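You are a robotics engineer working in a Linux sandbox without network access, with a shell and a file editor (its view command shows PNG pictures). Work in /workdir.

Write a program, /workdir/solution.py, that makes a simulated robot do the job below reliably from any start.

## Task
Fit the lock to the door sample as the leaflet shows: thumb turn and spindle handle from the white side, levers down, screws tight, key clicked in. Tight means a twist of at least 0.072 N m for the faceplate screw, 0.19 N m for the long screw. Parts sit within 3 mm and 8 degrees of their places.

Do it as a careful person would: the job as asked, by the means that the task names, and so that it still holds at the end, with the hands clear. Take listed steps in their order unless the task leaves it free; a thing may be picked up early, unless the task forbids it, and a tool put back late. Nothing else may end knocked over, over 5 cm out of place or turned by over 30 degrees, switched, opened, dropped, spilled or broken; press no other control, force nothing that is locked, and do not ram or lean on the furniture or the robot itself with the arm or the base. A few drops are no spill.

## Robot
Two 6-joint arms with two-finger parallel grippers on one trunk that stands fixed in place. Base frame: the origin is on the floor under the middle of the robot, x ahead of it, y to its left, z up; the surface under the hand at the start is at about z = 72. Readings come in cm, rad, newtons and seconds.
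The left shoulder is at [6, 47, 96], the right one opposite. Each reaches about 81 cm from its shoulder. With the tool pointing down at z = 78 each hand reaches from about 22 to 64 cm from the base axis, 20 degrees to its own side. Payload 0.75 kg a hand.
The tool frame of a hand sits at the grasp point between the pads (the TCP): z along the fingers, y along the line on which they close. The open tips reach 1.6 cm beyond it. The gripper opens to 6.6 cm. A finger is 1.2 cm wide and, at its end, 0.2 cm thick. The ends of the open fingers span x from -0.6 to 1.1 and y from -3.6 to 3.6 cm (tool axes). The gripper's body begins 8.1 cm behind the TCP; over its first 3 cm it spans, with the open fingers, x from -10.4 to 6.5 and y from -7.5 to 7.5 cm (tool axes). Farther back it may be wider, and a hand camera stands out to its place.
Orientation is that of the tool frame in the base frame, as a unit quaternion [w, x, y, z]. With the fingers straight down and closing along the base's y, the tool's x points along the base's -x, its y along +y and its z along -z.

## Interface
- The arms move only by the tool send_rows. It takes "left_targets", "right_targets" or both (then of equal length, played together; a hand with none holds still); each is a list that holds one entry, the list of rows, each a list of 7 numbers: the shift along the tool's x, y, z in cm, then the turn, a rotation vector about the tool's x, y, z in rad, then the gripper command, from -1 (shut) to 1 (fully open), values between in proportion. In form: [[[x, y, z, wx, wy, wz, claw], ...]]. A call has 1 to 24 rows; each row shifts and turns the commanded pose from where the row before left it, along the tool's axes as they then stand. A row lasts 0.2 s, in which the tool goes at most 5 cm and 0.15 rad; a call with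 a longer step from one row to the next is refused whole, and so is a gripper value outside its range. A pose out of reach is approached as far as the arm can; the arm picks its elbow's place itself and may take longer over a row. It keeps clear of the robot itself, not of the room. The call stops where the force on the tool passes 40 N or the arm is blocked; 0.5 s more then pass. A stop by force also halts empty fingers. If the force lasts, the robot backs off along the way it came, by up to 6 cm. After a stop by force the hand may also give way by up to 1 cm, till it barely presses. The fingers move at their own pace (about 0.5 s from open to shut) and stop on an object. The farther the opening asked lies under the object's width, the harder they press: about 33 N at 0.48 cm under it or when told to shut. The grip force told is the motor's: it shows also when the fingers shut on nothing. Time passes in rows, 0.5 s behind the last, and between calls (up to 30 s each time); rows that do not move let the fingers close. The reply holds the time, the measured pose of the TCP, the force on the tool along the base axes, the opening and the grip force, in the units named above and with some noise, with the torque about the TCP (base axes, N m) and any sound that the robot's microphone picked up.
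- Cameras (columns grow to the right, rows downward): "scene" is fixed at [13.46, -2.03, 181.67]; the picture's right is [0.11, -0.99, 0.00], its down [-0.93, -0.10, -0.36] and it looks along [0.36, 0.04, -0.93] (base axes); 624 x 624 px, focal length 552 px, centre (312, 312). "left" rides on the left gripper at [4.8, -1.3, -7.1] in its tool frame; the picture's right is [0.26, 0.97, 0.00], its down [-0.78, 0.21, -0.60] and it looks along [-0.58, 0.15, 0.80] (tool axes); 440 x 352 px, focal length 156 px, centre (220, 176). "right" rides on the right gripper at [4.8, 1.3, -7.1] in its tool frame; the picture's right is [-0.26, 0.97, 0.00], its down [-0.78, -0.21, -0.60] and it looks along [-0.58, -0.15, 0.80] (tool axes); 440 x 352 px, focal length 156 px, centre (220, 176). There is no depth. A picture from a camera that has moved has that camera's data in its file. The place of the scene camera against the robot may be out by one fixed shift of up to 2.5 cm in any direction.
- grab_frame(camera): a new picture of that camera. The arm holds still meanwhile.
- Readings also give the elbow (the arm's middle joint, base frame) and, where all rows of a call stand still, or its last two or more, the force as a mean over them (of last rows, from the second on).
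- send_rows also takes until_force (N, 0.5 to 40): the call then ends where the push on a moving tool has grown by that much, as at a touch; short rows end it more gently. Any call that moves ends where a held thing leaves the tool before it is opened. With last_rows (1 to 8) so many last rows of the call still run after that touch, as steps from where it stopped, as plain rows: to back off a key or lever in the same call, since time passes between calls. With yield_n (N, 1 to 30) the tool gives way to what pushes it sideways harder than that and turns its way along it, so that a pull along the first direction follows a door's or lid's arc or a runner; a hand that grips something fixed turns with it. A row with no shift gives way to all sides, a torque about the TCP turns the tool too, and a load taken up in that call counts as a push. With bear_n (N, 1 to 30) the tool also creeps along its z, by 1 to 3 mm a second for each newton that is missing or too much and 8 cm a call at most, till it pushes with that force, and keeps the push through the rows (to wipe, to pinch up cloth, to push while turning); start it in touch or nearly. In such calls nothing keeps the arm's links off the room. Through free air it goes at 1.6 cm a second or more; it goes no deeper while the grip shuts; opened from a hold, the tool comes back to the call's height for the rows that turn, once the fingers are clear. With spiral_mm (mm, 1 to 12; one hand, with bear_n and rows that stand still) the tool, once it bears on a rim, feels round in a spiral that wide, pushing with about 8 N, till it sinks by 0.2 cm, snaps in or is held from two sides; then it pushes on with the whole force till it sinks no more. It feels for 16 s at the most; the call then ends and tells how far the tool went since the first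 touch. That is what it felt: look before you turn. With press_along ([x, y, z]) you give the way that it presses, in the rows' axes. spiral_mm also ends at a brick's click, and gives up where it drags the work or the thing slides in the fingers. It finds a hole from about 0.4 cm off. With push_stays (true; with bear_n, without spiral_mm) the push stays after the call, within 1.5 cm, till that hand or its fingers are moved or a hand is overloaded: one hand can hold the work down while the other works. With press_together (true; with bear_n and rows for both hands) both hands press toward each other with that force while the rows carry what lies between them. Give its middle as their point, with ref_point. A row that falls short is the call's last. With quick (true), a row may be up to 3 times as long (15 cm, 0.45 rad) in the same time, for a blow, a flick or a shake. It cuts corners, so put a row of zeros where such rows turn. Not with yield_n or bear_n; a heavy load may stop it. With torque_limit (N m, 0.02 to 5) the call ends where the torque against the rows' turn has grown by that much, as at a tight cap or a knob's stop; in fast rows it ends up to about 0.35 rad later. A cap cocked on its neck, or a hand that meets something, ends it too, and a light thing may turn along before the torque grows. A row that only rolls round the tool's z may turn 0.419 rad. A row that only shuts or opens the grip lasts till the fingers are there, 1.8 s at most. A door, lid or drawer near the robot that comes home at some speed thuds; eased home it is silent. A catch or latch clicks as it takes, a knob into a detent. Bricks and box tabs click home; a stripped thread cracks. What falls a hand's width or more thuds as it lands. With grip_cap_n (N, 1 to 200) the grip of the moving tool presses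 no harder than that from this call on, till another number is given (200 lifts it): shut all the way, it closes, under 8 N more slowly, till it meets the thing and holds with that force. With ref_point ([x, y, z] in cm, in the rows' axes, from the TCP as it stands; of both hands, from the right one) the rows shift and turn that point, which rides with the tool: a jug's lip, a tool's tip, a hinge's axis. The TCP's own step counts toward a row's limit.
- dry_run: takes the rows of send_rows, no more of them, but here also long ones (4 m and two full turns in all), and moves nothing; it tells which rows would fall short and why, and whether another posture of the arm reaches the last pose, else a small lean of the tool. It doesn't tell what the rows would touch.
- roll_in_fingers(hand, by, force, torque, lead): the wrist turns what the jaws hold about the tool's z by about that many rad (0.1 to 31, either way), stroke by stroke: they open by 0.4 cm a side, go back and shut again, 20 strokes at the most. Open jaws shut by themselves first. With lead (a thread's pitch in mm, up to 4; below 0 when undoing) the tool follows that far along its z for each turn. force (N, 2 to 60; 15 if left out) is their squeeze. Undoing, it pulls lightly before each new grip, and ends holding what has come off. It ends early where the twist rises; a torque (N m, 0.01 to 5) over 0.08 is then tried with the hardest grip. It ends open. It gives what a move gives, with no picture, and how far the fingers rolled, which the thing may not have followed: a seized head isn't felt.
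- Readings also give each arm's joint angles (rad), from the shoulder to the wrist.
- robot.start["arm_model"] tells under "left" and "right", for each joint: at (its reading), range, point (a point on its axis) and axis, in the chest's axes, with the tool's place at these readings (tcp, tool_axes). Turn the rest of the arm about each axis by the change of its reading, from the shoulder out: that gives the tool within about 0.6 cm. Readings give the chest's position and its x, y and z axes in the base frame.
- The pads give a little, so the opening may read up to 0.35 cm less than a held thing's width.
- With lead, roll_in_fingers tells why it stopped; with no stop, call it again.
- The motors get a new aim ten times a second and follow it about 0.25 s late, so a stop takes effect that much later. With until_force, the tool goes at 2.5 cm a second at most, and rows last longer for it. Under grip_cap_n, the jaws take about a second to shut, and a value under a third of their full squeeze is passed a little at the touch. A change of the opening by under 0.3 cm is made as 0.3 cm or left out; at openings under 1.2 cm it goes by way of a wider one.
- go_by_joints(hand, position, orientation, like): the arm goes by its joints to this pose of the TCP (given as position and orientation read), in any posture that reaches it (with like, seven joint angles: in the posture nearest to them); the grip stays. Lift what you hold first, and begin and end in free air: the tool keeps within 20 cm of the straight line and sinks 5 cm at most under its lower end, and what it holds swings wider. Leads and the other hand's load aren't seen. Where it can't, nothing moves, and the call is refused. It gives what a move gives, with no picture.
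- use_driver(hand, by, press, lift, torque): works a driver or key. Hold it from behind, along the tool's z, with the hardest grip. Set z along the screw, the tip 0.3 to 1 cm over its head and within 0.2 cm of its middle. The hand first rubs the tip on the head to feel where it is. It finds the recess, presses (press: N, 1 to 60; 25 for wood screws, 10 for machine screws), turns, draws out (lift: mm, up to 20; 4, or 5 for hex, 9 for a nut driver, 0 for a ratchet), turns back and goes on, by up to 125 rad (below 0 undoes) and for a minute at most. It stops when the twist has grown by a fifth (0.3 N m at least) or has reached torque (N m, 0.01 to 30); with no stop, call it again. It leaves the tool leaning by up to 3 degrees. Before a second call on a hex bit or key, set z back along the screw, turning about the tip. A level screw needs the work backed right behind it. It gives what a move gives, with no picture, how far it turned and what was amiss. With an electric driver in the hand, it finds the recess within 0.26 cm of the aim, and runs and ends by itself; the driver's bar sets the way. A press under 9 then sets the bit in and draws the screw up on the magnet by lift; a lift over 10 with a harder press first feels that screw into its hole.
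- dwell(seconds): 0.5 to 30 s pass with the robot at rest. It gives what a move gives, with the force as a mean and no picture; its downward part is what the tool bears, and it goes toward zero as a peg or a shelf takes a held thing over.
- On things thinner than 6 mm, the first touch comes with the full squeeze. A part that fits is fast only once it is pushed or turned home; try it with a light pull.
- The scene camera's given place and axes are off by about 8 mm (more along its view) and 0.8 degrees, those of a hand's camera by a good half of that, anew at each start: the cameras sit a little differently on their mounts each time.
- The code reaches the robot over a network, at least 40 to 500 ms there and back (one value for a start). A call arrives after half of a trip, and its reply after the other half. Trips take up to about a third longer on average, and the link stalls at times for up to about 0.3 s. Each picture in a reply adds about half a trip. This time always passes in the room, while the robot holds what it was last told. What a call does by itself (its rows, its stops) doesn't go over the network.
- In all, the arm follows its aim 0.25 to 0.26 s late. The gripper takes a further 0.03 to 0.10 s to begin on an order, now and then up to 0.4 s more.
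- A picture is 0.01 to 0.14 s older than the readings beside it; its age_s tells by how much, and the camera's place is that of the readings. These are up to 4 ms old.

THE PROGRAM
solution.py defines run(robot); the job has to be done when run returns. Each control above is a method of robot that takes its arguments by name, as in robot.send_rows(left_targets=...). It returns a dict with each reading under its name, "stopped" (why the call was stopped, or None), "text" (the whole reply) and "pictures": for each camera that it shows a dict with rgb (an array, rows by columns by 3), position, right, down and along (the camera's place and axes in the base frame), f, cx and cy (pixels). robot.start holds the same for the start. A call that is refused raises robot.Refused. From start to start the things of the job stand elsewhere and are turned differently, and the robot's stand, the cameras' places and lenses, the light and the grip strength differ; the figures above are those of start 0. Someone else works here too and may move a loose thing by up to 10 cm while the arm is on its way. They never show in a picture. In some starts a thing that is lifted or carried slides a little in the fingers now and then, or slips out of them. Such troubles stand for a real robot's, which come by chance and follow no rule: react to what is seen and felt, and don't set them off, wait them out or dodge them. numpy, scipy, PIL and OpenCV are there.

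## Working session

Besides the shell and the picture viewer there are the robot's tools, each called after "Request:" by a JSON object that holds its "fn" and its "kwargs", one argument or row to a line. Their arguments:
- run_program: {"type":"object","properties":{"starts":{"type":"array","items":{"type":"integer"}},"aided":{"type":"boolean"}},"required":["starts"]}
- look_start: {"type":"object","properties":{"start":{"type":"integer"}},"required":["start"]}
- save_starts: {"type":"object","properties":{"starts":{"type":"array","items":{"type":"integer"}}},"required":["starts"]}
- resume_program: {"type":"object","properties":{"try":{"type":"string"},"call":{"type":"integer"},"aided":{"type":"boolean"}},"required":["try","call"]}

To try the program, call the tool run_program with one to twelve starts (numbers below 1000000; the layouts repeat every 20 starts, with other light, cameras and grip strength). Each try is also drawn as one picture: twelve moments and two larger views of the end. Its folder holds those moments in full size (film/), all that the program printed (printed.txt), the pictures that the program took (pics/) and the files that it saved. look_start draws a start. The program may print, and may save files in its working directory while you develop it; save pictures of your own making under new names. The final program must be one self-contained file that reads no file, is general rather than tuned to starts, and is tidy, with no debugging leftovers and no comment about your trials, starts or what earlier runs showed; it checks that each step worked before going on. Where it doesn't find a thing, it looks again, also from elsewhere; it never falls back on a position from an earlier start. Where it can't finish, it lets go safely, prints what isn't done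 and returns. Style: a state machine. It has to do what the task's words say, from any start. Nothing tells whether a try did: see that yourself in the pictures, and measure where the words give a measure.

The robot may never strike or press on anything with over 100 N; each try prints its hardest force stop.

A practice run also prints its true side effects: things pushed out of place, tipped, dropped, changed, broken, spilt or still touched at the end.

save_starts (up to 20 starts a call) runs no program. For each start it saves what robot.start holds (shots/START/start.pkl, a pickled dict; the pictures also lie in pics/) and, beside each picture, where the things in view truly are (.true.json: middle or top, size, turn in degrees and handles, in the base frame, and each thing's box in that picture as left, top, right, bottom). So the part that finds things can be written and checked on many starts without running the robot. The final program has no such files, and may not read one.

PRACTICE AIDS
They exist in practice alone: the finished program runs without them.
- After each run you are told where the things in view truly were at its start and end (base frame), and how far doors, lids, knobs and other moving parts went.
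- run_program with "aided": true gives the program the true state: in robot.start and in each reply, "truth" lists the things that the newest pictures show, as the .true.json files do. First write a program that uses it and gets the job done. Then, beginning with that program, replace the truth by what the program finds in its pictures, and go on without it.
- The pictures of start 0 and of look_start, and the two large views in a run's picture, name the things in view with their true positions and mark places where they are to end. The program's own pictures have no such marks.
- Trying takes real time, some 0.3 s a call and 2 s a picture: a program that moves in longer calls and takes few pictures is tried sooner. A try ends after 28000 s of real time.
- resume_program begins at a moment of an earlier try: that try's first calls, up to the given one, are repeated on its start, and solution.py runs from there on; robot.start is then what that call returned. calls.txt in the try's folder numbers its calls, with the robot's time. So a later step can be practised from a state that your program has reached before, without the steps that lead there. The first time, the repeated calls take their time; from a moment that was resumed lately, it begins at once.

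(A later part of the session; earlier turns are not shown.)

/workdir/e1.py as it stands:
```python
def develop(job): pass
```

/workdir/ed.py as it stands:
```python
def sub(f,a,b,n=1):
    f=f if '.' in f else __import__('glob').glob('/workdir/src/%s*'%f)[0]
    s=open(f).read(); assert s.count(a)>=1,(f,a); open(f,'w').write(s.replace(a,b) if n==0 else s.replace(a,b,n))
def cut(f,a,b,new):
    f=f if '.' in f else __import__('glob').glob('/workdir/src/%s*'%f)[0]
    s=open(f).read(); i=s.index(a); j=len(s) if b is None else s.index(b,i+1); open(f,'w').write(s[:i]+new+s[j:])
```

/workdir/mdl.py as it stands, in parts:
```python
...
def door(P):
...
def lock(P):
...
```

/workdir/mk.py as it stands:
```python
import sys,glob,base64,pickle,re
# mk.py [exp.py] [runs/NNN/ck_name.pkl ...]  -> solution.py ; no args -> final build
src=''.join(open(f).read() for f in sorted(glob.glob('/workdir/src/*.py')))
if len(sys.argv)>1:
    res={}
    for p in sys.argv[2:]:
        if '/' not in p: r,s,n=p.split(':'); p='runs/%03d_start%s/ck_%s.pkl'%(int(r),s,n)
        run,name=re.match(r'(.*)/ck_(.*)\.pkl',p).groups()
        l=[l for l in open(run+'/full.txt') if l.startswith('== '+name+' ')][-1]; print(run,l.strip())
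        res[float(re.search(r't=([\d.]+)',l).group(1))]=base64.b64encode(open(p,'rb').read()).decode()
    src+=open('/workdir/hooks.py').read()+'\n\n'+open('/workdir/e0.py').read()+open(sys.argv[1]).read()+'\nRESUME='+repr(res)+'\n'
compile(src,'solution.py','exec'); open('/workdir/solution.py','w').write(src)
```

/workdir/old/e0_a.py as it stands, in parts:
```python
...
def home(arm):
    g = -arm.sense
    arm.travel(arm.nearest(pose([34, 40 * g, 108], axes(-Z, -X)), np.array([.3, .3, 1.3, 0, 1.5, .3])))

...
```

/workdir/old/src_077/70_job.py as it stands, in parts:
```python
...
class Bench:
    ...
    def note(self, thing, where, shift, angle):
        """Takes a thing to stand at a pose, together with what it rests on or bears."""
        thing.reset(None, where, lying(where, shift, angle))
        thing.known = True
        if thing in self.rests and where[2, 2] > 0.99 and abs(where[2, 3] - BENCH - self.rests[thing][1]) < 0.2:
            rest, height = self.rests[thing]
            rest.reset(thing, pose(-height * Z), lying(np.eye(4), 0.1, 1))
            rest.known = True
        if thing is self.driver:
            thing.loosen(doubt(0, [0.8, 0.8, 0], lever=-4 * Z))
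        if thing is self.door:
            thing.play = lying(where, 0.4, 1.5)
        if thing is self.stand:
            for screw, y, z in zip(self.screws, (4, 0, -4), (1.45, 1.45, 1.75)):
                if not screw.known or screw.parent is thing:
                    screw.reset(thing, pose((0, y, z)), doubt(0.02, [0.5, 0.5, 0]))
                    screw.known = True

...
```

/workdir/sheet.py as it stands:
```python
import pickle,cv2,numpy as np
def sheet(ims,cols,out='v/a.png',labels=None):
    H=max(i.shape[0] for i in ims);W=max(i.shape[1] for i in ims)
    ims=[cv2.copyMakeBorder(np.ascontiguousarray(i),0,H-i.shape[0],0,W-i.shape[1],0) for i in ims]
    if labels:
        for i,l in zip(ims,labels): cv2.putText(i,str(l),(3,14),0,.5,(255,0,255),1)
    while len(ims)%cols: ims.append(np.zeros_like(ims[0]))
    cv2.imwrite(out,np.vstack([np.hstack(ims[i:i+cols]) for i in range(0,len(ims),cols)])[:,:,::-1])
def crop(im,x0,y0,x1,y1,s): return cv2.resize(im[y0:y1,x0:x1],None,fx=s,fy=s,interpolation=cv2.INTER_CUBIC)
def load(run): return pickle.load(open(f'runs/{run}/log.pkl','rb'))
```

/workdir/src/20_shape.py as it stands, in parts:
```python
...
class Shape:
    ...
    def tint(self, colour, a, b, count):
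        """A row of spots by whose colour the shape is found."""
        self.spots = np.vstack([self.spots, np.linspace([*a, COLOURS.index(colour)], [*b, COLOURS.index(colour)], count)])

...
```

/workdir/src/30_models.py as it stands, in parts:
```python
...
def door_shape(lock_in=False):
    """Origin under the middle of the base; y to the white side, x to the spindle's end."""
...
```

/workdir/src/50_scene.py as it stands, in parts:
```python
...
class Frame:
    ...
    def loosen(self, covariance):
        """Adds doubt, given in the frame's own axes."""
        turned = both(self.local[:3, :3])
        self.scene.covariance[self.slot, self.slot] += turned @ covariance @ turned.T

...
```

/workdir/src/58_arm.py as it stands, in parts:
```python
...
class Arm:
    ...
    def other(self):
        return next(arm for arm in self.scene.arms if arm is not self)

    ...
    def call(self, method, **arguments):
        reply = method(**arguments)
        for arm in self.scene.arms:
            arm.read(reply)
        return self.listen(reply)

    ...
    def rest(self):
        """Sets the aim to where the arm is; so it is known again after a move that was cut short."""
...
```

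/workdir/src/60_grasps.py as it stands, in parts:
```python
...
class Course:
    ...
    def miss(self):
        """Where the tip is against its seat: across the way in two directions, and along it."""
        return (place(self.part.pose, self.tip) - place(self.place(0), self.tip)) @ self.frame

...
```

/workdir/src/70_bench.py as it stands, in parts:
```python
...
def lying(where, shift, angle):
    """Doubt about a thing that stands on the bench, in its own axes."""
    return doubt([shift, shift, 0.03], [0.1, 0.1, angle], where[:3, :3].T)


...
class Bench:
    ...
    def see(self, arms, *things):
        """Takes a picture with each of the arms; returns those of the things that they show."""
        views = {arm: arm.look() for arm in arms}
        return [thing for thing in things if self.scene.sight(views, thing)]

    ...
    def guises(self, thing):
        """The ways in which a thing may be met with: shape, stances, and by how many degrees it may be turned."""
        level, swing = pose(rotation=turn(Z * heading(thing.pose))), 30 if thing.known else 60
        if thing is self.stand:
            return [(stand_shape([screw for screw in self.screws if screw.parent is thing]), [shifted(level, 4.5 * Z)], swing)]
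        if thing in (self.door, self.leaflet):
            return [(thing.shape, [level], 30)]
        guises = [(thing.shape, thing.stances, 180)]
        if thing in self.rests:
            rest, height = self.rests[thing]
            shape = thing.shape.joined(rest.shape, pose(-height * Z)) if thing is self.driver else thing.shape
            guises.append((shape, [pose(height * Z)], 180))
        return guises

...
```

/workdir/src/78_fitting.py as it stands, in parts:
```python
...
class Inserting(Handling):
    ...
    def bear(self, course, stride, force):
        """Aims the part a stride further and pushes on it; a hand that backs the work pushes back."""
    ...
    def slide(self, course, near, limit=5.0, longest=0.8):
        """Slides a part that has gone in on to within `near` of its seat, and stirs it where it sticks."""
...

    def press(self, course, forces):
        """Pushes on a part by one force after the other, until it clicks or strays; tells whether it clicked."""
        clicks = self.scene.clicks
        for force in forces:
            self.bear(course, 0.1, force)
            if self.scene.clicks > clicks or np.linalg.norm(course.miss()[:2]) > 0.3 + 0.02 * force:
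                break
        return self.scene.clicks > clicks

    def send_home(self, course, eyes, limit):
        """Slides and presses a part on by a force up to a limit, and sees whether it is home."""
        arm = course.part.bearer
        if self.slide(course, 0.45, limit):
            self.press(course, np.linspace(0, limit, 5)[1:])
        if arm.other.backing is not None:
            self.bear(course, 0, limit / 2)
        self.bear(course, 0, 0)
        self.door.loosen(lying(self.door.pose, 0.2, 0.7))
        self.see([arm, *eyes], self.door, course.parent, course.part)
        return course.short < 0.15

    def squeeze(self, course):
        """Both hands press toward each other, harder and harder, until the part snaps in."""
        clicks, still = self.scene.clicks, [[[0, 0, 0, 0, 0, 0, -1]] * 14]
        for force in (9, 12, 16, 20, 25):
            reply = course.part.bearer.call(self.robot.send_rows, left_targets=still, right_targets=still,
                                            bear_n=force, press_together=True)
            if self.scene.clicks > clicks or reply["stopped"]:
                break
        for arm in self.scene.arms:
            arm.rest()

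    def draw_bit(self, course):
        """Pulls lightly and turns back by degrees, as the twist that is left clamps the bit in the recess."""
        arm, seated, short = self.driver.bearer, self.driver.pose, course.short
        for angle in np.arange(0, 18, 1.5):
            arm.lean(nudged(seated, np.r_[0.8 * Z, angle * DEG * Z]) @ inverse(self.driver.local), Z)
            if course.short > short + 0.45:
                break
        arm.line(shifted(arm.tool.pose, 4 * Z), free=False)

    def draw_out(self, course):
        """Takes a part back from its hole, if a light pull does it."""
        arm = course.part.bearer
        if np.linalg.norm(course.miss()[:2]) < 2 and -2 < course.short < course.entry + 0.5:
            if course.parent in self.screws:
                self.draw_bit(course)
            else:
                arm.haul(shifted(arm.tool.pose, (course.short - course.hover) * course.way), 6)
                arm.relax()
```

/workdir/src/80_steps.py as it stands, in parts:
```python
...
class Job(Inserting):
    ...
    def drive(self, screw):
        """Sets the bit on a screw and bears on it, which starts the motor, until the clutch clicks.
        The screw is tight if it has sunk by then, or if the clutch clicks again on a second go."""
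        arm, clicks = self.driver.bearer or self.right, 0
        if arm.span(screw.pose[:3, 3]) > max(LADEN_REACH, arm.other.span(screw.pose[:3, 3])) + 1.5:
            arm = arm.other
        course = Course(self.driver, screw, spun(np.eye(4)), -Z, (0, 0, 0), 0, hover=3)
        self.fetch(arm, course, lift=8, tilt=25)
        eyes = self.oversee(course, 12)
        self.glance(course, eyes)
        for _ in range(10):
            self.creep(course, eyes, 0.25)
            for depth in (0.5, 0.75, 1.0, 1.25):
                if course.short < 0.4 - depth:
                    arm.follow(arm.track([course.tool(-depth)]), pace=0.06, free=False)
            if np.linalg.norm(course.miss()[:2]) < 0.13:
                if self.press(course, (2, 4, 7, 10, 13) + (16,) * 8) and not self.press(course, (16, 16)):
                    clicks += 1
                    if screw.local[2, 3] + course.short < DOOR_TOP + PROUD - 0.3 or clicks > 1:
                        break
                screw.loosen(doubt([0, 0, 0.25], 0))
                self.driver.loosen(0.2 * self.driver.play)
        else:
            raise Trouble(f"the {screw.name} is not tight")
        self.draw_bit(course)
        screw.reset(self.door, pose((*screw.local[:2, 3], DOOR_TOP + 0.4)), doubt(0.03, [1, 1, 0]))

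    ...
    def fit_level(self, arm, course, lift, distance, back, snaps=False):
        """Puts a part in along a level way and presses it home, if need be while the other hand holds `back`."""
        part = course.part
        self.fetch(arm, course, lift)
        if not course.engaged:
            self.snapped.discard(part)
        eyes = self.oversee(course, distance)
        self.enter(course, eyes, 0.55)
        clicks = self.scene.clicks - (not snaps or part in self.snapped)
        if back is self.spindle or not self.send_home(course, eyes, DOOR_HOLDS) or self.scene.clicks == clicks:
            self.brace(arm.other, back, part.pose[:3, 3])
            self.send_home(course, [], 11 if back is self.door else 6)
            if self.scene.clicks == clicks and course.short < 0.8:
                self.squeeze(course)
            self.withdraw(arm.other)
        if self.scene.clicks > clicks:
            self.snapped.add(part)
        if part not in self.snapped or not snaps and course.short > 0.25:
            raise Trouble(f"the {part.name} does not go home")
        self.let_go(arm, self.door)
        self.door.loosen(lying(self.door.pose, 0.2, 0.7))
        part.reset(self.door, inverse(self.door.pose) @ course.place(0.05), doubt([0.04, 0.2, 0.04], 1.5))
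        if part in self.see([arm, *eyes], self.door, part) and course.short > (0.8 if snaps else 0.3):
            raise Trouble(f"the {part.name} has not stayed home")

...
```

```bash
cd /workdir && python3 - <<'E'
from ed import *
cut('78','    def press(self','    def draw_bit','''    def press(self, course, forces):
        """Pushes on a part by one force after the other, until it clicks or strays; tells whether it clicked."""
        clicks = self.scene.clicks
        for force in forces:
            self.bear(course, 0.1, force)
            if self.scene.clicks > clicks or course.astray > 0.3 + 0.02 * force:
                break
        return self.scene.clicks > clicks

    def squeeze(self, course):
        """Pushes a part against the backing hand. Until it snaps in, both hands then press harder and harder."""
        arm, clicks, still = course.part.bearer, self.scene.clicks, [[[0, 0, 0, 0, 0, 0, -1]] * 5]
        if self.press(course, np.linspace(2, SIDE_PUSH, 5)) or course.astray > 0.3:
            return
        for force in range(12, 26, 2):
            stopped = arm.call(self.robot.send_rows, left_targets=still, right_targets=still,
                               bear_n=force, press_together=True)["stopped"]
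            if stopped or self.scene.clicks > clicks:
                break
        if not stopped:
            self.bear(course, 0, SIDE_PUSH / 2)
        arm.rest()
        arm.other.rest()

    def send_home(self, course, eyes, limit, snap=False):
        """Slides and presses a part on by a force up to a limit, or until it snaps in; sees whether it is home."""
        arm, near = course.part.bearer, self.slide(course, 0.45, limit)
        if snap and course.short < 0.8:
            self.squeeze(course)
        elif near:
            self.press(course, np.linspace(0, limit, 5)[1:])
        if arm.other.backing is not None:
            self.bear(course, 0, limit / 2)
        self.bear(course, 0, 0)
        self.door.loosen(lying(self.door.pose, 0.2, 0.7))
        self.see([arm, *eyes], self.door, course.parent, course.part)
        return course.short < 0.15

''')
sub('80','''            self.send_home(course, [], 11 if back is self.door else 6)
            if self.scene.clicks == clicks and course.short < 0.8:
                self.squeeze(course)
''','''            self.send_home(course, [], 11 if back is self.door else 6, snap=self.scene.clicks == clicks)
''')
sub('78','np.linalg.norm(course.miss()[:2]) < 2','course.astray < 2')
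sub('80','np.linalg.norm(course.miss()[:2]) < 0.13','course.astray < 0.13')
E
cat src/60_grasps.py src/45_search.py
```

```text
# ----------------------------------------------------------------------------
# Grasps: which to take, and how to change one by way of the other hand.
# ----------------------------------------------------------------------------

STANDOFF = 3.5
GRASP = np.dtype([("pose", float, (4, 4)), ("width", float), ("opening", float), ("cost", float), ("final", bool)])


def pinches(point, normal, width, costs, depth=1.0, is_round=False, step=10, final=False):
    """Grasps all round a point, which lies so deep between the fingers. They close along the normal, or
    across it if it is a round bar's axis; `costs` tells for each angle by which they may come askew.
    A final grasp is one with which the part can be put in."""
    skews, angles, sides = (v.ravel() for v in np.meshgrid(list(costs), np.arange(0, 360, step), (1, -1)))
    frame = axes(normal, X if abs(normal[0]) < 0.9 else Y)
    z = (frame @ spin(2, angles * DEG) @ spin(1, -skews * DEG))[..., 0]
    y = sides[:, None] * unit(np.cross(normal, z) if is_round else normal - z * (z @ normal)[:, None])
    grasps = np.zeros(len(z), GRASP)
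    grasps["pose"] = np.eye(4)
    grasps["pose"][:, :3, :3] = np.stack([np.cross(y, z), y, z], 2)
    grasps["pose"][:, :3, 3] = point - grasps["pose"][:, :3, :3] @ [FINGERTIP[0], 0, depth]
    grasps["width"], grasps["opening"], grasps["final"] = width, min(1.1 * width + 1.1, 6.6), final
    grasps["cost"] = [costs[skew] for skew in skews]
    return grasps


def askew(most, step, price, base=0.0):
    return {angle: base + price * abs(angle) for angle in range(-most, most + 1, step)}


def leading(point, way, width, depth=1.0):
    """Final grasps that lead a part along a level way: square to it, from above and behind, the camera on top."""
    grasps = pinches(point, X, width, askew(8, 4, 0.15), depth, step=5, final=True)
    up, along = grasps["pose"][:, 2, 0], grasps["pose"][:, :3, 2]
    pitch = np.arctan2(-along[:, 2], along @ way) / DEG
    grasps["cost"] += 0.05 * np.abs(pitch - 35)
    return grasps[(up > 0) & (pitch > 18) & (pitch < 62)]


class Part(Thing):
    """A thing that the hands can take with these grasps. It is so heavy about its centre, and may lie
    on the bench in these stances."""

    def __init__(self, scene, name, shape, grasps, stances, weight=0.0, centre=(0, 0, 0)):
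        super().__init__(scene, name, shape)
        self.stances, self.weight, self.centre, self.taken = stances, weight, centre, None
        grasps = np.concatenate(grasps)
        path = np.stack([grasps["pose"] @ pose(-back * Z) for back in (0, 1, 2, STANDOFF)])
        room = gaps(hands(path, grasps["opening"]), HAND_RADII, shape.solids).min(0)
        grasps["cost"] += 2 * np.maximum(0.5 - room, 0)
        self.grasps = grasps[room > 0.1]

    @property
    def bearer(self):
        return next((arm for arm in self.scene.arms if arm.load is self), None)

    @property
    def held(self):
        """The grasp as it is now, in an array of one."""
        grasps = np.array([self.taken])
        grasps["pose"] = inverse(self.local)
        grasps["final"] = self.grasps["final"][self.like(grasps[0], 22)].any()
        return grasps

    @contextmanager
    def trying(self, grasp):
        """A grasp with which something fails stays dearer, so that the next attempt differs."""
        alike = self.like(grasp, 15)
        self.grasps["cost"][alike] += 1
        yield
        self.grasps["cost"][alike] -= 1

    def like(self, grasp, angle):
        """Which of the part's grasps lie near to this one."""
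        change = inverse(grasp["pose"]) @ self.grasps["pose"]
        return ((np.linalg.norm(change[:, :3, 3], axis=1) < 1.2)
                & (np.trace(change, axis1=1, axis2=2) > 2 + 2 * np.cos(angle * DEG)))


def rate(arm, part, grasps, places, least=0.0, without=()):
    """For each grasp: how well the arm can follow the part through these places and draw back from
    the last, and the postures for that."""
    poses = grasps["pose"]
    joints = arm.solve(np.stack([*(where @ poses for where in places), places[-1] @ poses @ pose(-STANDOFF * Z)], 1))
    valid = (leeway(joints).min(-1) > 0.02) & (np.nan_to_num(np.abs(np.diff(joints, axis=-2))).max((-1, -2)) < 1.2)
    gap = np.full(valid.shape, -1.0)
    if valid.any():
        openings = grasps["opening"][np.nonzero(valid)[1], None]
        gap[valid] = arm.clearance(joints[valid], [part, *without], openings, laden=False, alone=True).min(-1)
    merit = np.where(gap > least, ease(joints).min(-1) + 2 * np.minimum(gap, 0.5) + 0.5 * np.minimum(gap, 2), -np.inf)
    return merit.max(0) - grasps["cost"], joints[merit.argmax(0), np.arange(len(grasps))]


def best_of(merits, count):
    order = np.argsort(-merits)[:count]
    return order[np.isfinite(merits[order])]


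def concord(these, those):
    """For each pair of grasps, how well two hands can hold a part by them at once."""
    angle = np.arccos(np.clip(these["pose"][:, :3, 2] @ those["pose"][:, :3, 2].T, -1, 1)) / DEG
    room, others = np.zeros(angle.shape), hands(those["pose"], those["opening"])
    for row, hand, apart in zip(room, hands(these["pose"], these["opening"]), angle > 85):
        distances = (cdist(others[apart].reshape(-1, 3), hand) - HAND_RADII).min(1)
        row[apart] = (distances.reshape(-1, len(HAND_RADII)) - HAND_RADII).min(1)
    return np.where(room > 0.7, np.minimum(room, 2.5) - 0.02 * np.abs(angle - 120), -np.inf)


def meeting(part, giver, held, grasp):
    """Postures in which one hand shows the part and the other stands before it, if it can be with
    both cameras looking down and a heavy part upright; and their merit."""
    count, taker = 5000, giver.other
    places = np.tile(np.eye(4), (count, 1, 1))
    places[:, :3, :3] = Rotation.from_quat(RANDOM.normal(size=(count, 4))).as_matrix()
    middles = RANDOM.uniform((37, -12, 94), (48, 12, 110), (count, 3))
    places[:, :3, 3] = middles - places[:, :3, :3] @ (held["pose"][:3, 3] + grasp["pose"][:3, 3]) / 2
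    merit, choices = -0.04 * (middles[:, 2] - 94) + 8 * (part.weight > 2) * (places[:, 2, 2] - 1), []
    for arm, tools in ((giver, places[:, None] @ held["pose"]),
                       (taker, places[:, None] @ grasp["pose"] @ [np.eye(4), pose(-STANDOFF * Z)])):
        joints = arm.solve(tools)
        merits = np.where(leeway(joints).min(-1) > 0.08, ease(joints).min(-1), -np.inf)
        choices.append(joints[merits.argmax(0), np.arange(count)])
        merit += merits.max(0) + 3 * np.minimum(-(tools[:, 0] @ arm.camera.local)[:, 2, 2], 0.75)
    for i in best_of(merit, 40):
        showing, taking = choices[0][i, 0], choices[1][i]
        (first, radii), (second, _) = (giver.balls(showing, held["opening"], False),
                                       taker.balls(taking[0], grasp["opening"], False))
        balls = part.shape.balls(places[i])
        if min(giver.clearance(showing, [part], laden=False, alone=True),
               taker.clearance(taking, [part], laden=False, alone=True).min(),
               gaps(balls[:, :3], balls[:, 3], part.scene.solids([part]))) > 2.5 \
                and (cdist(first, second) - radii - radii[:, None]).min() > 0.6:
            return merit[i], showing, taking[1]
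    return -np.inf, None, None


def relay(part, bearer, starts, start_merits, arm, end_merits):
    """The best row of grasps, hand after hand, from one of the starts to a good one of the arm."""
    first, last = best_of(start_merits, 80), best_of(end_merits, 20)
    if not len(first) or not len(last):
        return None
    starts, ends = starts[first], part.grasps[last]
    if bearer is not arm:
        merit = start_merits[first, None] + concord(starts, ends) + end_merits[last]
        rows = [(merit.flat[k], [starts[k // len(ends)], ends[k % len(ends)]]) for k in best_of(merit.ravel(), 10)]
    else:
        before = start_merits[first, None] + concord(starts, part.grasps)
        after = end_merits[last, None] + concord(ends, part.grasps)
        merit = before.max(0) + after.max(0) - part.grasps["cost"]
        rows = [(merit[k], [starts[before[:, k].argmax()], part.grasps[k], ends[after[:, k].argmax()]])
                for k in best_of(merit, 40)[::2]]
    arms = [bearer, bearer.other]
    merits = np.array([merit + sum(meeting(part, *step)[0] for step in zip(arms, row, row[1:])) for merit, row in rows])
    return next((rows[k][1] for k in best_of(merits, 1)), None)


class Course:
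    """The straight way by which a part goes home. Seats and way are in the frame of the parent;
    the part's tip comes to the hole when it is `entry` short of its seat."""

    def __init__(self, part, parent, seats, way, tip, entry, hover=2.5):
        self.part, self.parent, self.seats, self.seat = part, parent, seats, seats[0]
        self.along, self.tip, self.entry, self.hover = way, np.array(tip, float), entry, entry + hover
        self.trim = np.zeros(6)

    @property
    def way(self):
        return self.parent.pose[:3, :3] @ self.along

    @property
    def frame(self):
        return axes(self.way, X)

    def place(self, short, seat=None):
        return self.parent.pose @ pose(-short * self.along) @ (self.seat if seat is None else seat)

    def tool(self, short, aside=(0, 0)):
        return shifted(self.place(short) @ inverse(self.part.local), self.frame[:, :2] @ aside)

    def miss(self):
        """Where the tip is against its seat: across the way in two directions, and along it."""
        return (place(self.part.pose, self.tip) - place(self.place(0), self.tip)) @ self.frame

    @property
    def short(self):
        return -self.miss()[2]

    @property
    def engaged(self):
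        """Whether the tip is in the hole."""
        return self.part.known and np.linalg.norm(self.miss()[:2]) < 0.7 and -1.5 < self.short < self.entry - 0.3

    def rate(self, arm, grasps, least=0.0):
        """For each grasp the merit of the best seat, that seat's number, and the posture before it."""
        final = grasps["final"]
        merits, joints = np.full((len(self.seats), len(grasps)), -np.inf), np.zeros((len(self.seats), len(grasps), 5, 6))
        for i, seat in enumerate(self.seats):
            places = [self.place(short, seat) for short in (self.hover, self.entry, self.entry / 2, 0)]
            merits[i, final], joints[i, final] = rate(arm, self.part, grasps[final], places, least)
        best = merits.argmax(0)
        return merits.max(0), best, joints[best, np.arange(len(grasps)), 0]


# ----------------------------------------------------------------------------
# Search: where on the bench a shape stands, by its colours and then by its edges.
# ----------------------------------------------------------------------------

def lattice(low, high, step):
    xs, ys = (np.arange(a, b + step / 2, step) for a, b in zip(low, high))
    return np.stack([*np.meshgrid(xs, ys, indexing="ij"), np.zeros((len(xs), len(ys)))], 2)


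def ramp(value, none, full):
    return np.clip((value - none) / (full - none), 0, 1)


def colours(picture):
    """How much each pixel looks like each of the COLOURS, judged against the wood of the bench."""
    logs = np.log(cv2.GaussianBlur(picture.rgb, (0, 0), 0.7) + 10)
    redness, yellowness = logs[..., 0] - logs[..., 1], logs[..., 1] - logs[..., 2]
    pixels, _ = picture.project(lattice((38, -45), (68, 45), 1) + BENCH * Z)
    u, v = pixels[picture.shows(pixels)].astype(int).T
    tones = np.column_stack([redness[v, u], yellowness[v, u]])
    wood = np.median(np.vstack([(0.18, 0.22), tones[tones.min(1) > 0.06]]), 0)
    red, green = ramp(redness - 0.4 * yellowness, 0.35, 0.55), ramp(redness, -0.12, -0.35)
    yellow = ramp(yellowness - wood[1] - 1.2 * (redness - wood[0]), 0.13, 0.3) * (1 - green)
    grey = ramp(np.maximum(redness / wood[0], yellowness / wood[1]), 0.8, 0.5) * (1 - green)
    return np.dstack([np.maximum(1 - grey - yellow - red - green, 0), grey, yellow, red, green]).astype(np.float32)


class Search:
    """Pictures of the whole bench, less what the known solids take up or hide."""
    GRAIN, MARGIN = 0.5, 60
    PLACES = lattice((22, -62), (96, 62), GRAIN)

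    def __init__(self, pictures, solids):
        self.pictures, self.solids, self.charts = pictures, solids, {}
        self.colours = [colours(picture) for picture in pictures]

    def chart(self, height):
        """The colours of all places at a height over the bench, by the pictures that show them."""
        if height not in self.charts:
            points, total, weights = self.PLACES + (BENCH + height) * Z, 0.02, 0.1
            for picture, tones in zip(self.pictures, self.colours):
                pixels, _ = picture.project(points)
                shown = picture.shows(pixels)
                shown[shown] = ~hidden(picture.eye, points[shown], self.solids, inset=-0.5)
                seen = np.zeros((*shown.shape, len(COLOURS)), np.float32)
                seen[shown] = tones[tuple(np.round(pixels[shown][:, ::-1]).astype(int).T)]
                seen[..., 1:] = 0.4 * seen[..., 1:] + 0.6 * cv2.dilate(seen[..., 1:], None)
                weight = (shown * 900 / ((points - picture.eye) ** 2).sum(2))[..., None]
                total, weights = total + weight * seen, weights + weight
            chart = cv2.GaussianBlur((total / weights).astype(np.float32), (0, 0), 0.7)
            self.charts[height] = [np.pad(layer, self.MARGIN, constant_values=0.2) for layer in np.moveaxis(chart, 2, 0)]
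        return self.charts[height]

    def match(self, spots, angle):
        """For each place, how well the spots of every colour fit there when turned by an angle."""
        rows, columns = self.PLACES.shape[:2]
        corners = np.round(spots[:, :2] @ turn(angle * Z)[:2, :2].T / self.GRAIN).astype(int) + self.MARGIN
        layers = np.array([self.chart(round(2 * height) / 2)[int(colour)][i:i + rows, j:j + columns]
                           for (i, j), (height, colour) in zip(corners, spots[:, 2:])])
        return np.prod([layers[spots[:, 3] == colour].mean(0) + 0.05 for colour in set(spots[:, 3])], 0)

    def leads(self, shape, stance, swing):
        """Merits and poses at which the shape's colours show, with wood around them. A stance is a pose
        over the origin, from which the shape may be turned by the swing either way."""
        spots = np.column_stack([place(stance, shape.spots[:, :3]), shape.spots[:, 3]])
        around = lattice((-25, -25), (25, 25), self.GRAIN).reshape(-1, 3) + spots[:, 2].min() * Z
        around = around[np.abs(gaps(around[:, None], 0, shape.solids_at(stance)) - 1.5) < 0.25]
        around = np.pad(RANDOM.permutation(around)[:40], ((0, 0), (0, 1)))
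        middle, angles = spots.mean(0) * [1, 1, 0, 0], np.arange(-swing, swing + 1, 6) * DEG
        merits = np.array([self.match(spots - middle, angle) * self.match(around - middle, angle) for angle in angles])
        for _ in range(6):
            k, i, j = np.unravel_index(merits.argmax(), merits.shape)
            yield merits[k, i, j], pose(self.PLACES[i, j] + BENCH * Z, turn(angles[k] * Z)) @ shifted(stance, -middle[:3])
            merits[np.cos(angles - angles[k]) > 0.9, max(i - 6, 0):i + 7, max(j - 6, 0):j + 7] = 0

    def confirm(self, shape, where, covariance, apart):
        """The shape's fit to the two pictures that show most of it; they may disagree by `apart`."""
        pictures = sorted(self.pictures, key=lambda picture: -Sighting(picture, shape, where, self.solids).weights.sum())
        covariance = np.tile(covariance, (2, 2)) + np.kron(np.eye(2), apart)
        return Fitting(pictures[:2], [self.solids] * 2, shape, where, covariance).best()

    def find(self, guises, apart):
        """The pose at which both colours and edges of one of the guises fit best, if they do."""
        leads = [(merit, where, shape) for shape, stances, swing in guises if len(self.pictures) > 1
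                 for stance in stances for merit, where in self.leads(shape, stance, swing)]
        leads.sort(key=lambda lead: -lead[0])
        best, found = 0, None
        for merit, where, shape in leads[:6 * len(guises)]:
            if merit < max(0.5 * leads[0][0], 0.1, best / 0.8):
                break
            size = 0.3 + 0.03 * np.ptp(shape.spots[:, :3], axis=0).max()
            fit = self.confirm(shape, where, doubt([size, size, 0.05], [1, 1, 6]), apart)
            if fit.support + 0.2 * merit > 0.6 and merit * fit.support ** 2 > best:
                step = fit.steps(where).reshape(2, 6).mean(0)
                best, found = merit * fit.support ** 2, nudged(where, step * [1, 1, 0, 0, 0, 1])
        for picture in self.pictures:
            picture.maps.clear()
        return found
```

```bash
cd /workdir && cat src/30_models.py
```

```text
# ----------------------------------------------------------------------------
# The things of the job.
# ----------------------------------------------------------------------------

DOOR_TOP, PLATE_FACE, HOLE_HEIGHT, PROUD = 18.5, 2.92, 13.5, 0.9
PILOT_X, LONG_SCREW_X, SPINDLE_X, CYLINDER_X = 10.1, -5.2, 3.5, -3.5
NECK, BEND, LEVER, TUBE, SPINDLE = 4.65, 1.38, 10.85, 0.95, 7.6
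SCREWS = [("near screw", 2.4, (0, 4, 1.45)), ("far screw", 2.4, (0, 0, 1.45)), ("long screw", 5.8, (0, -4, 1.75))]
FINGERTIP = np.array([0.35, 0, 1.1])


def door_shape(lock_in=False):
    """Origin under the middle of the base; y to the white side, x to the spindle's end."""
    s, floor = Shape(), DOOR_TOP - 0.3
    s.LEAST = 0.58
    s.block((-14.5, -8.5, 0), (14.5, 8.5, 1.9), DARK, 0.5, without=[-Z])
    s.block((-13.52, -1.97, 1.9), (13.52, 1.97, floor), without=[Z])
    if not lock_in:
        s.outline([(-11.62, -1.2, DOOR_TOP), (11.62, -1.2, DOOR_TOP),
                   (11.62, 1.2, DOOR_TOP), (-11.62, 1.2, DOOR_TOP)], Z, ANY, 0.5)
        s.outline([(-7.66, -0.8, floor), (7.66, -0.8, floor), (7.66, 0.8, floor), (-7.66, 0.8, floor)], Z, DARK)
    for side in (-1, 1):
        face = side * PLATE_FACE
        s.tint("grey", (-13, side * 7, 1.5), (13, side * 7, 1.5), 6)
        s.tint("green", (-12.5, -2, 7 + 3 * side), (12.5, -2, 7 + 3 * side), 8)
        s.edge((-13.52, side * 1.97, DOOR_TOP), (13.52, side * 1.97, DOOR_TOP), Z, side * Y)
        s.edge((side * 13.52, -1.97, DOOR_TOP), (side * 13.52, 1.97, DOOR_TOP), Z, side * X)
        s.box((-13.52, side * 1.2, floor), (13.52, side * 1.97, DOOR_TOP))
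        s.box((side * 11.62, -1.97, floor), (side * 13.52, 1.97, DOOR_TOP))
        s.box((-8.5, side * 1.97, 11.5), (7.5, face, 15.5))
        s.outline([(-8.5, face, 11.5), (7.5, face, 11.5), (7.5, face, 15.5), (-8.5, face, 15.5)], side * Y)
        s.ring((SPINDLE_X, face, HOLE_HEIGHT), side * Y, 0.7, DARK, 2)
        s.ring((CYLINDER_X, face, HOLE_HEIGHT), side * Y, 0.93, DARK, 2, arc=2.4)
        s.outline([(-4.2, face, 12.91), (-6.08, face, 12.91), (-6.08, face, 14.09), (-4.2, face, 14.09)],
                  side * Y, DARK, 2, closed=False)
        if not lock_in:
            s.ring((side * PILOT_X, 0, floor), Z, 0.25, DARK, 2)
    return s


def lock_shape():
    """Origin in the middle of the faceplate's top; x to the latch."""
    s = Shape()
    s.tint("grey", (-11, 0, 0), (-3.5, 0, 0), 5)
    s.tint("grey", (8.5, 0, 0), (11, 0, 0), 3)
    s.tint("yellow", (-1.4, 0, 0.8), (0.7, 0, 0.8), 3)
    s.tint("yellow", (4.8, 0, 0.5), (6.2, 0, 0.5), 2)
    s.box((-11.5, -1.11, -0.3), (11.5, 1.11, 0))
    s.outline([(-11.5, -1.11, 0), (11.5, -1.11, 0), (11.5, 1.11, 0), (-11.5, 1.11, 0)], Z)
    s.ring((LONG_SCREW_X, 0, 0), Z, 0.25, DARK, 2)
    s.block((-2.12, -0.41, 0), (1.37, 0.41, 1.96), WARM, 2)
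    slope = unit(Z - 1.2 * Y)
    s.edge((4.2, 0.45, 1.17), (6.8, 0.45, 1.17), Y, slope, WARM)
    s.border((4.2, -0.49, 0), (6.8, -0.49, 0), slope, -Y, WARM)
    s.border((4.2, 0.45, 0), (6.8, 0.45, 0), Y, -Z, WARM)
    s.box((4.2, -0.05, 0), (6.8, 0.45, 0.5))
    s.box((4.2, 0.35, 0), (6.8, 0.45, 1))
    for side, x in ((-1, 4.2), (1, 6.8)):
        s.ring((side * PILOT_X, 0, 0), Z, 0.285, DARK, 3)
        s.edge((x, -0.49, 0), (x, 0.45, 1.17), slope, side * X, WARM)
        s.edge((x, 0.45, 0), (x, 0.45, 1.17), Y, side * X, WARM)
    s.block((-7.5, -0.65, -7.4), (7.5, 0.65, -0.3), without=[Z])
    return s


def cylinder_shape():
    """Origin on the barrel's axis beside the screw hole; y to the thumb turn, x away from the tail."""
    s = Shape()
    s.STEP, s.LEAST = 0.12, 0.38
    s.tint("yellow", (0, -2.3, 0.2), (0, 2.3, 0.2), 4)
    s.tint("yellow", (-1.7, -2.3, 0.2), (-1.7, 2.3, 0.2), 4)
    s.tint("grey", (-0.8, 4.8, 0.2), (0.8, 4.8, 0.2), 3)
    s.rod((0, -2.99, 0), (0, 3.12, 0), 0.8, WARM)
    s.ring((0, -2.99, 0), -Y, 0.8, WARM, rim=True, arc=2.5)
    s.block((-2.48, -2.7, -0.465), (-0.6, 2.98, 0.465), WARM, without=[X, -Y])
    s.block((-2.43, -2.99, -0.44), (-0.65, -2.7, 0.44), WARM, without=[X, Y])
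    s.ring((-1.725, 0, 0.465), Z, 0.375, DARK, 2)
    s.outline([(-0.48, -3, -0.15), (0.48, -3, -0.15), (0.48, -3, 0.15), (-0.48, -3, 0.15)], -Y, DARK, 2)
    s.border((-0.69, -2.7, 0.47), (-0.69, 3.0, 0.47), unit(Z - 0.5 * X), X, ANY, 0.7)
    s.rod((0, 3.12, 0), (0, 3.74, 0), 1.25, GREY, 0.5)
    s.ring((0, 3.12, 0), -Y, 1.25, GREY, 0.5, rim=True)
    s.ring((0, 3.74, 0), Y, 1.25, GREY, 0.5, rim=True)
    s.block((-1.47, 3.77, -0.49), (1.47, 5.93, 0.49), GREY, 0.4, [-Y], rounding=0.2)
    return s


def key_shape():
    """Origin at the shoulder; y along the blade, z across its flat."""
    s = Shape()
    s.STEP = 0.1
    s.tint("red", (-0.5, -1.6, 0), (0.5, -1.6, 0), 3)
    s.tint("grey", (0, 0.6, 0), (0, 2.1, 0), 3)
    s.block((-1.25, -2.9, -0.37), (1.25, -0.27, 0.37), RED, rounding=0.2)
    s.box((-0.44, -0.27, -0.11), (0.44, 2.6, 0.11))
    for z in (-0.11, 0.11):
        s.outline([(-0.44, 0.1, z), (-0.44, 2.6, z), (0.44, 2.6, z), (0.44, 0.1, z)], np.sign(z) * Z, GREY, 1.5, False)
    return s


def driver_shape():
    """Origin at the bit's tip; z up the body, x away from the end of the bar that stands out."""
    s = Shape()
    s.tint("yellow", (0, 0, 12), (0, 0, 21.5), 3)
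    s.tint("red", (-2.7, 0, 10.2), (-2, 0, 10.2), 2)
    s.block((-2.1, -2.1, 11.15), (2.1, 2.1, 22), WARM, 0.5, rounding=0.7)
    s.rod((0, 0, 9.4), (0, 0, 11.15), 1.4, DARK)
    s.rod((0, 0, 8.6), (0, 0, 9.4), 0.63, DARK, taper=0.96)
    s.ring((0, 0, 9.4), -Z, 1.4, DARK, 0.5, rim=True)
    s.ring((0, 0, 8.6), -Z, 0.63, DARK, rim=True)
    s.rod((0, 0, 0.8), (0, 0, 8.6), 0.32)
    s.rod((0, 0, 0), (0, 0, 0.8), 0.08, ANY, 3, taper=0.275)
    s.ring((0, 0, 0), -Z, 0.08, ANY, 3, rim=True)
    for y in (-2.11, 2.11):
        s.outline([(-1.3, y, 12.6), (1.3, y, 12.6), (1.3, y, 19), (-1.3, y, 19)], np.sign(y) * Y, DARK, 0.5)
    s.block((-3.0, -0.39, 9.78), (-1.35, 0.39, 10.64), RED, 0.5, without=[X])
    return s


def screw_shape(length):
    """Origin on top of the head; z up."""
    s = Shape()
    s.STEP, s.LEAST, s.length = 0.1, 0.45, length
    s.tint("grey", (0, 0, -0.2), (0, 0, 0.3 - length), 5)
    s.ring((0, 0, 0), Z, 0.415, ANY, 3)
    s.rod((0, 0, -0.35), (0, 0, 0), 0.415)
    s.rod((0, 0, 0.05 - length), (0, 0, -0.35), 0.225, ANY, 2)
    s.ring((0, 0, -length), -Z, 0.21, ANY, 1, rim=True)
    return s


def handle_shape(spindle):
    """Origin at the neck's free end; y along the neck to the bend, the lever along -z."""
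    s = Shape()
    s.LEAST = 0.45
    path = [(0, NECK + BEND * (np.sin(a) - 1), BEND * (np.cos(a) - 1)) for a in np.linspace(0, np.pi / 2, 4)]
    for a, b in zip([(0, 0, 0), *path], [*path, (0, NECK, -LEVER)]):
        s.rod(a, b, TUBE)
    s.tint("grey", (0, 0.6, 0), (0, 3.2, 0), 4)
    s.tint("grey", (0, NECK, -1.4), (0, NECK, 0.6 - LEVER), 6)
    s.ring((0, 0, 0), -Y, TUBE, ANY, 2, rim=True)
    s.ring((0, NECK, -LEVER), -Z, TUBE, ANY, 2, rim=True)
    if spindle:
        s.tint("grey", (0, 0.5 - SPINDLE, 0), (0, -1, 0), 6)
        for z in (-0.9, 0.9):
            s.tint("wood", (0, 1 - SPINDLE, z), (0, -1.5, z), 5)
        s.block((-0.35, -SPINDLE, -0.35), (0.35, 0, 0.35), without=[Y])
    return s


def block_shape(low, high, weight=0.3):
    s = Shape()
    s.block(low, high, ANY, weight, without=[-Z])
    return s


def stand_shape(screws=()):
    """Origin in the middle of its top; with the screws that are given."""
    s = block_shape((-2, -6, -4.5), (2, 6, 0))
    s.tint("wood", (0, -6, 1.2), (0, 6, 1.2), 4)
    for screw in screws:
        head = (*screw.local[:2, 3], 1.2)
        s.tint("grey", head, head, 1)
        s = s.joined(screw.shape, screw.local)
    return s


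def tool_block_shape():
    s = block_shape((-3.5, -5.25, 0), (3.5, 5.25, 7))
    s.ring((0, 0, 7), Z, 0.52, DARK, 3)
    return s


def leaflet_shape():
    """Origin under the middle of its foot; the board leans back along x."""
    s = Shape()
    s.STEP, low, high = 0.8, np.array([-9.65, 0, 0.2]), np.array([5.3, 0, 26.5])
    face = unit(np.cross(high - low, Y))
    for level in (low + 0.06 * (high - low), (low + high) / 2):
        s.tint("grey", level - 20 * Y, level + 20 * Y, 15)
    s.outline([low - 21 * Y, low + 21 * Y, high + 21 * Y, high - 21 * Y], face, BRIGHT)
    s.solids.append((pose((low + high) / 2 - face, axes(face, Y)), np.array([21, 15.1, 1]), False))
    return s


def rest_shape(plate, pedestal):
    """A plate on the bench with a pedestal 2 cm high; each is given by two corners."""
    s = block_shape((*plate[0], 0), (*plate[1], 0.5))
    s.box((*pedestal[0], 0.5), (*pedestal[1], 2))
    return s


def finger_shape(opening):
    """The edges of the fingers that their own camera sees, in the tool's frame."""
    s = Shape()
    s.STEP = 0.1
    for side in (-1, 1):
        def inner(x, z):
            return np.array([x, side * (opening / 2 + 0.105 * (1.6 - z)), z])

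        face = unit([0, -side, -0.105])
        s.border(inner(-0.1, 1.62), inner(0.81, 1.62), face, Z, DARK, 2)
        s.border(inner(-0.1, 1.62), inner(-2.56, -5), face, -X, DARK)
        s.border(inner(1.07, -4.27), inner(1.97, -5.22), face, -X, DARK)
        s.border(inner(0.8, -5.51), inner(1.7, -5.51), face, Z, DARK)
        s.border(inner(0.92, -3.5), inner(1.07, -4.27), face, -X, DARK)
        s.border((0.81, side * (opening / 2 + 0.39), 1.62), (1.59, side * (opening / 2 + 1.91), -2.08), X, side * Y, DARK)
        for x in (-1.2, 0.02, 1.23):
            s.ring(inner(x, -6.14), face, 0.1, DARK, 0.5)
    return s


def finger_hull(opening, side):
    corners = np.array([(0.8, 0, 1.6), (-0.2, 0, 1.6), (0.8, 0.35, 1.6), (2.9, 0.7, -5), (2.9, 2.3, -5), (-2.6, 0.7, -5),
                        (2.5, 0.7, -6.5), (2.5, 2.3, -6.5), (-3, 0.7, -6.9), (-3, 2.3, -6.9)])
    return (corners + Y * opening / 2) * [1, side, 1]


def hand_balls():
    """Balls that fill out the shut gripper: centres, their shifts for each cm of opening, and radii."""
    finger = [((0.15, 0.6), 0.27, 1.35, 0.32), ((-0.1, 0.62), 0.55, 0.45, 0.47), ((-0.35, 0.7), 0.85, -0.7, 0.62),
              ((-0.75, 0.85), 1.2, -2.2, 0.82), ((-1.3, 0, 1.3), 1.4, -4, 0.95), ((-1.7, 1.5), 1.7, -6.2, 1.4)]
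    fingers = [(x, side * y, z, r, side / 2) for xs, y, z, r in finger for x in xs for side in (-1, 1)]
    body = [(x, y, -9.7, 1.9, 0) for x in (-2.2, 0, 2.2) for y in (-6, -3, 0, 3, 6)]
    body += [(5, y, -8.3, 1.8, 0) for y in (-1.2, 1.2)] + [(-8.2, y, -10.3, 2.6, 0) for y in (-1.2, 1.2)]
    balls = np.array(fingers + body + [(-4, 0, -13, 2.5, 0), (0, 0, -14, 3.5, 0), (0, 0, -19, 4, 0)])
    return balls[:, :3], np.outer(balls[:, 4], Y), balls[:, 3]


HAND_CENTRES, HAND_SHIFTS, HAND_RADII = hand_balls()


def hands(tools, openings):
    """The centres of the gripper's balls at tool poses and openings."""
    return place(tools, HAND_CENTRES + np.multiply.outer(openings, HAND_SHIFTS))
```

```bash
cd /workdir && python3 - <<'E'
from ed import *
sub('60','''    @property
    def engaged(self):''','''    @property
    def astray(self):
        return np.linalg.norm(self.miss()[:2])

    @property
    def engaged(self):''')
sub('60','np.linalg.norm(self.miss()[:2]) < 0.7','self.astray < 0.7')
E
cat t_s.py t_s2.py ld.py; ls runs/081_start100 runs/081_start100/pics | head -50
```

```text
from ld import *
import ld; Scene.sight=ld._sight
from lay import LAY
NAMES = {'door': 'door sample', 'leaflet':'leaflet', 'driver': 'electric cross screwdriver','lock': 'mortise lock', 'stand': 'screw stand', 'cylinder': 'lock cylinder', 'key': 'door key',  'spindle': 'spindle handle', 'socket': 'socket handle'}
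ST=dict(door=[np.eye(4)],leaflet=[np.eye(4)],driver=[pose(.6*Z)],lock=[pose(8.3*Z)],stand=[pose(4.5*Z)],cylinder=[pose(2.5*Z)],key=[pose(2.4*Z)],spindle=[pose(.95*Z,turn(Y*a*np.pi/2)) for a in (-1,1)],socket=[pose(.95*Z,turn(Y*a*np.pi/2)) for a in (-1,1)])
def setup(run):
    log=pickle.load(open('runs/%s/log.pkl'%run,'rb')); last=[e for e in log if 'start' in e][0]
    class R: start=last['start']
    job=Job(R); T=dict(LAY[int(run.split('start')[1])%20]); T.update(last['truth']); DEV['truth']=T; T.setdefault('cylinder rest',dict(yaw=T['lock cylinder']['yaw']+67))
    return job,[e for e in log if 'arm' in e]
def put(job,e):
    arm=getattr(job,e['arm']); arm.links.readings=e['joints']; arm.links.correct(0); arm.fade(0.3); return arm
def err(w,name):
    if NAMES[name] not in DEV['truth']: return np.zeros(6)
    return difference(w,true_pose(NAMES[name]))
if __name__=='__main__':
  for run in sys.argv[1:]:
    job,E=setup(run); pics=[]; t0=time.time(); out=[run[4:]]
    for e in E:
        arm=put(job,e); p=arm.masked(e['reply']['pictures'][arm.name]); pics.append(p)
        if not job.door.known:
            F=sorted(Search([p],[],job.door.shape,np.eye(4)).finds((30,-30),(85,30)),key=lambda f:-f[0])
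            F=[f for f in F if f[1][0,0]>0]; job.note(job.door,F[0][1],3,5); out.append('%.2f/%.2f'%(F[0][0],F[1][0]))
        out.append('y' if job.scene.sight({arm:p},job.door) else 'n')
    for e,p in zip(E,pics): p.camera=put(job,e).camera.pose
    d=err(job.door.pose,'door'); out.append('%.1f'%np.linalg.norm(d[:3]))
    for name in list(NAMES)[1:]:
        th=getattr(job,name)
        F=sorted([f for s in ST[name] for f in Search(pics,job.scene.solids(),th.shape,s).finds((25,-58),(95,58))],key=lambda f:-f[0])
        d=err(F[0][1],name); nxt=next((f[0] for f in F if np.linalg.norm(difference(f[1],F[0][1])*[1,1,1,5,5,5*(name not in('stand',))])>2),0)
        out.append('|%s %.2f/%.2f %.1f %.0f'%(name[:3],F[0][0],nxt,np.linalg.norm(d[:3]),np.degrees(np.linalg.norm(d[3:])))); job.note(th,F[0][1],.5,3)
    print(*out,'%.0fs'%(time.time()-t0),flush=True)
from t_s import *
from sheet import sheet
def rep(S,name,w):
    leads,fits=S.dev; e=lambda w:(np.linalg.norm(err(w,name)[:3]),np.degrees(np.linalg.norm(err(w,name)[3:])))
    good=lambda w:e(w)[0]<2.5+2*(name in('door','leaflet')) and e(w)[1]<20
    g=max([(m*f.support**2,m,f.support) for m,f in fits if good(f.poses[0])],default=(0,0,0)); b=max([(m*f.support**2,m,f.support) for m,f in fits if not good(f.poses[0])],default=(0,0,0))
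    far=max([m for m,w in leads if e(w)[0]>8],default=0)
    return '|%s %.0f,%.0f/%.0f,%.0f/%.0f %s'%(name[:3],*(100*np.r_[g[1:],b[1:],far]),'NONE' if w is None else ('%.1f %.0f'%e(w))+('' if good(w) else ' BAD'))
for run in sys.argv[1:]:
    job,E=setup(run); t0=time.time(); out=[run[-2:]]
    E=[dict(arm=a.name,joints=a.joints,reply=job.robot.start) for a in job.scene.arms]+E
    pics=[put(job,e).masked(e['reply']['pictures'][e['arm']]) for e in E]
    S=Search(pics,[]); w=S.find(job.door.shape,[np.eye(4)],30,doubt(2,3)); out.append(rep(S,'door',w))
    job.note(job.door,true_pose('door sample'),.3,1)
    for e,p in sorted(zip(E,pics),key=lambda ep:-Sighting(ep[1],job.door.shape,job.door.pose).weights.sum()): job.scene.sight({put(job,e):p},job.door)
    for e,p in zip(E,pics): p.camera=put(job,e).camera.pose
    for name in list(NAMES)[1:]:
        th=getattr(job,name); S=Search(pics,job.scene.solids())
        shape={'stand':full_stand_shape(),'driver':th.shape.joined(job.block.shape,pose(-.6*Z))}.get(name,th.shape)
        w=S.find(shape,ST[name],60 if name in('stand','driver','leaflet') else 180,doubt(.25,.7)); out.append(rep(S,name,w))
        if w is not None: job.note(th,w,.5,3)
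    print(*out,'%.0fs'%(time.time()-t0),flush=True)
import glob,sys
exec(''.join(open(f).read() for f in sorted(glob.glob('/workdir/src/*.py')))+open('/workdir/hooks.py').read(),globals())
print=_print
def load_ck(p): return unpickle(open(p,'rb').read())['job']
def desc(tool):
    a = tool[:3, 2]; return '%.0f/%.0f%s' % (np.degrees(np.arctan2(a[1], a[0])), np.degrees(np.arcsin(-a[2])), 'u' if tool[2, 0] > 0 else 'd')
runs/081_start100:
calls.txt
ck_CLEAR.pkl
ck_CYLINDER.pkl
ck_DOOR_BACK.pkl
ck_DOOR_IN_REACH.pkl
ck_DRIVE_FAR.pkl
ck_DRIVE_LONG.pkl
ck_DRIVE_NEAR.pkl
ck_END.pkl
ck_FIND_DOOR.pkl
ck_FIND_THINGS.pkl
ck_KEY.pkl
ck_LOCK.pkl
ck_ROOM_FOR_SOCKET.pkl
ck_ROOM_FOR_SPINDLE.pkl
ck_SET_FAR.pkl
ck_SET_LONG.pkl
ck_SET_NEAR.pkl
ck_SOCKET.pkl
ck_SPINDLE.pkl
ck_STOW.pkl
ck_STOW_AGAIN.pkl
film
film.png
fits
fits.pkl
full.txt
log.pkl
pics
printed.txt
solution.py

runs/081_start100/pics:
000_left.json
000_left.png
000_right.json
000_right.png
000_scene.json
000_scene.png
004_left.json
004_left.png
006_left.json
006_left.png
009_left.json
009_left.png
011_left.json
011_left.png
014_left.json
014_left.png
```

View /workdir/start0/pics/000_scene.png

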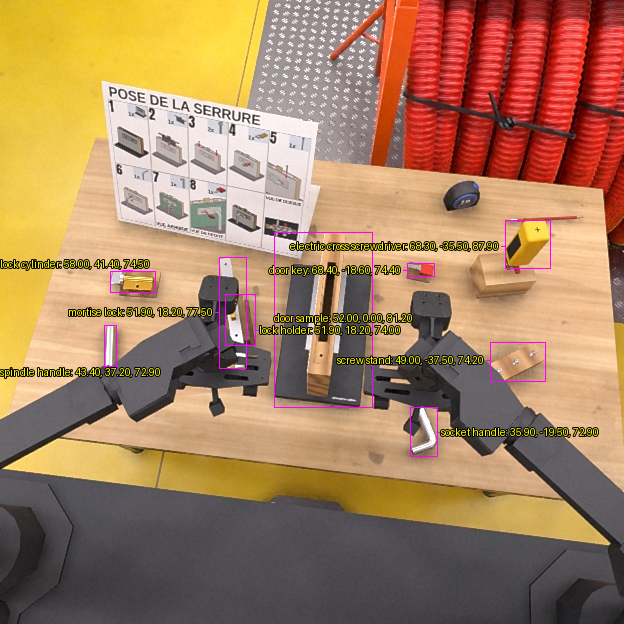

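```bash
cd /workdir && python3 - <<'E'
from ed import *
sub('30','def door_shape(lock_in=False):','def door_shape(lock_in=False, from_left=False):')
sub('30','''        s.tint("green", (-12.5, -2, 7 + 3 * side), (12.5, -2, 7 + 3 * side), 8)
''','''        s.tint(colour, (-12.5, y, 7 + 3 * side), (12.5, y, 7 + 3 * side), 8)
''')
sub('30','''    s.LEAST = 0.58
''','''    s.LEAST = 0.58
    colour, y = ("grey", 2) if from_left else ("green", -2)
''')
sub('70','''        if thing in (self.door, self.leaflet):
''','''        if thing is self.door:
            return [(door_shape(self.lock.parent is thing, self.right.load is not None), [level], 30)]
        if thing is self.leaflet:
''')
E
python3 mk.py e1.py; df -h /workdir | tail -1; free -m
```

```text
/dev/vda        252G  6.5G   75G   8% /
               total        used        free      shared  buff/cache   available
Mem:            3984         372        3538          13         305        3611
Swap:              0           0           0
```

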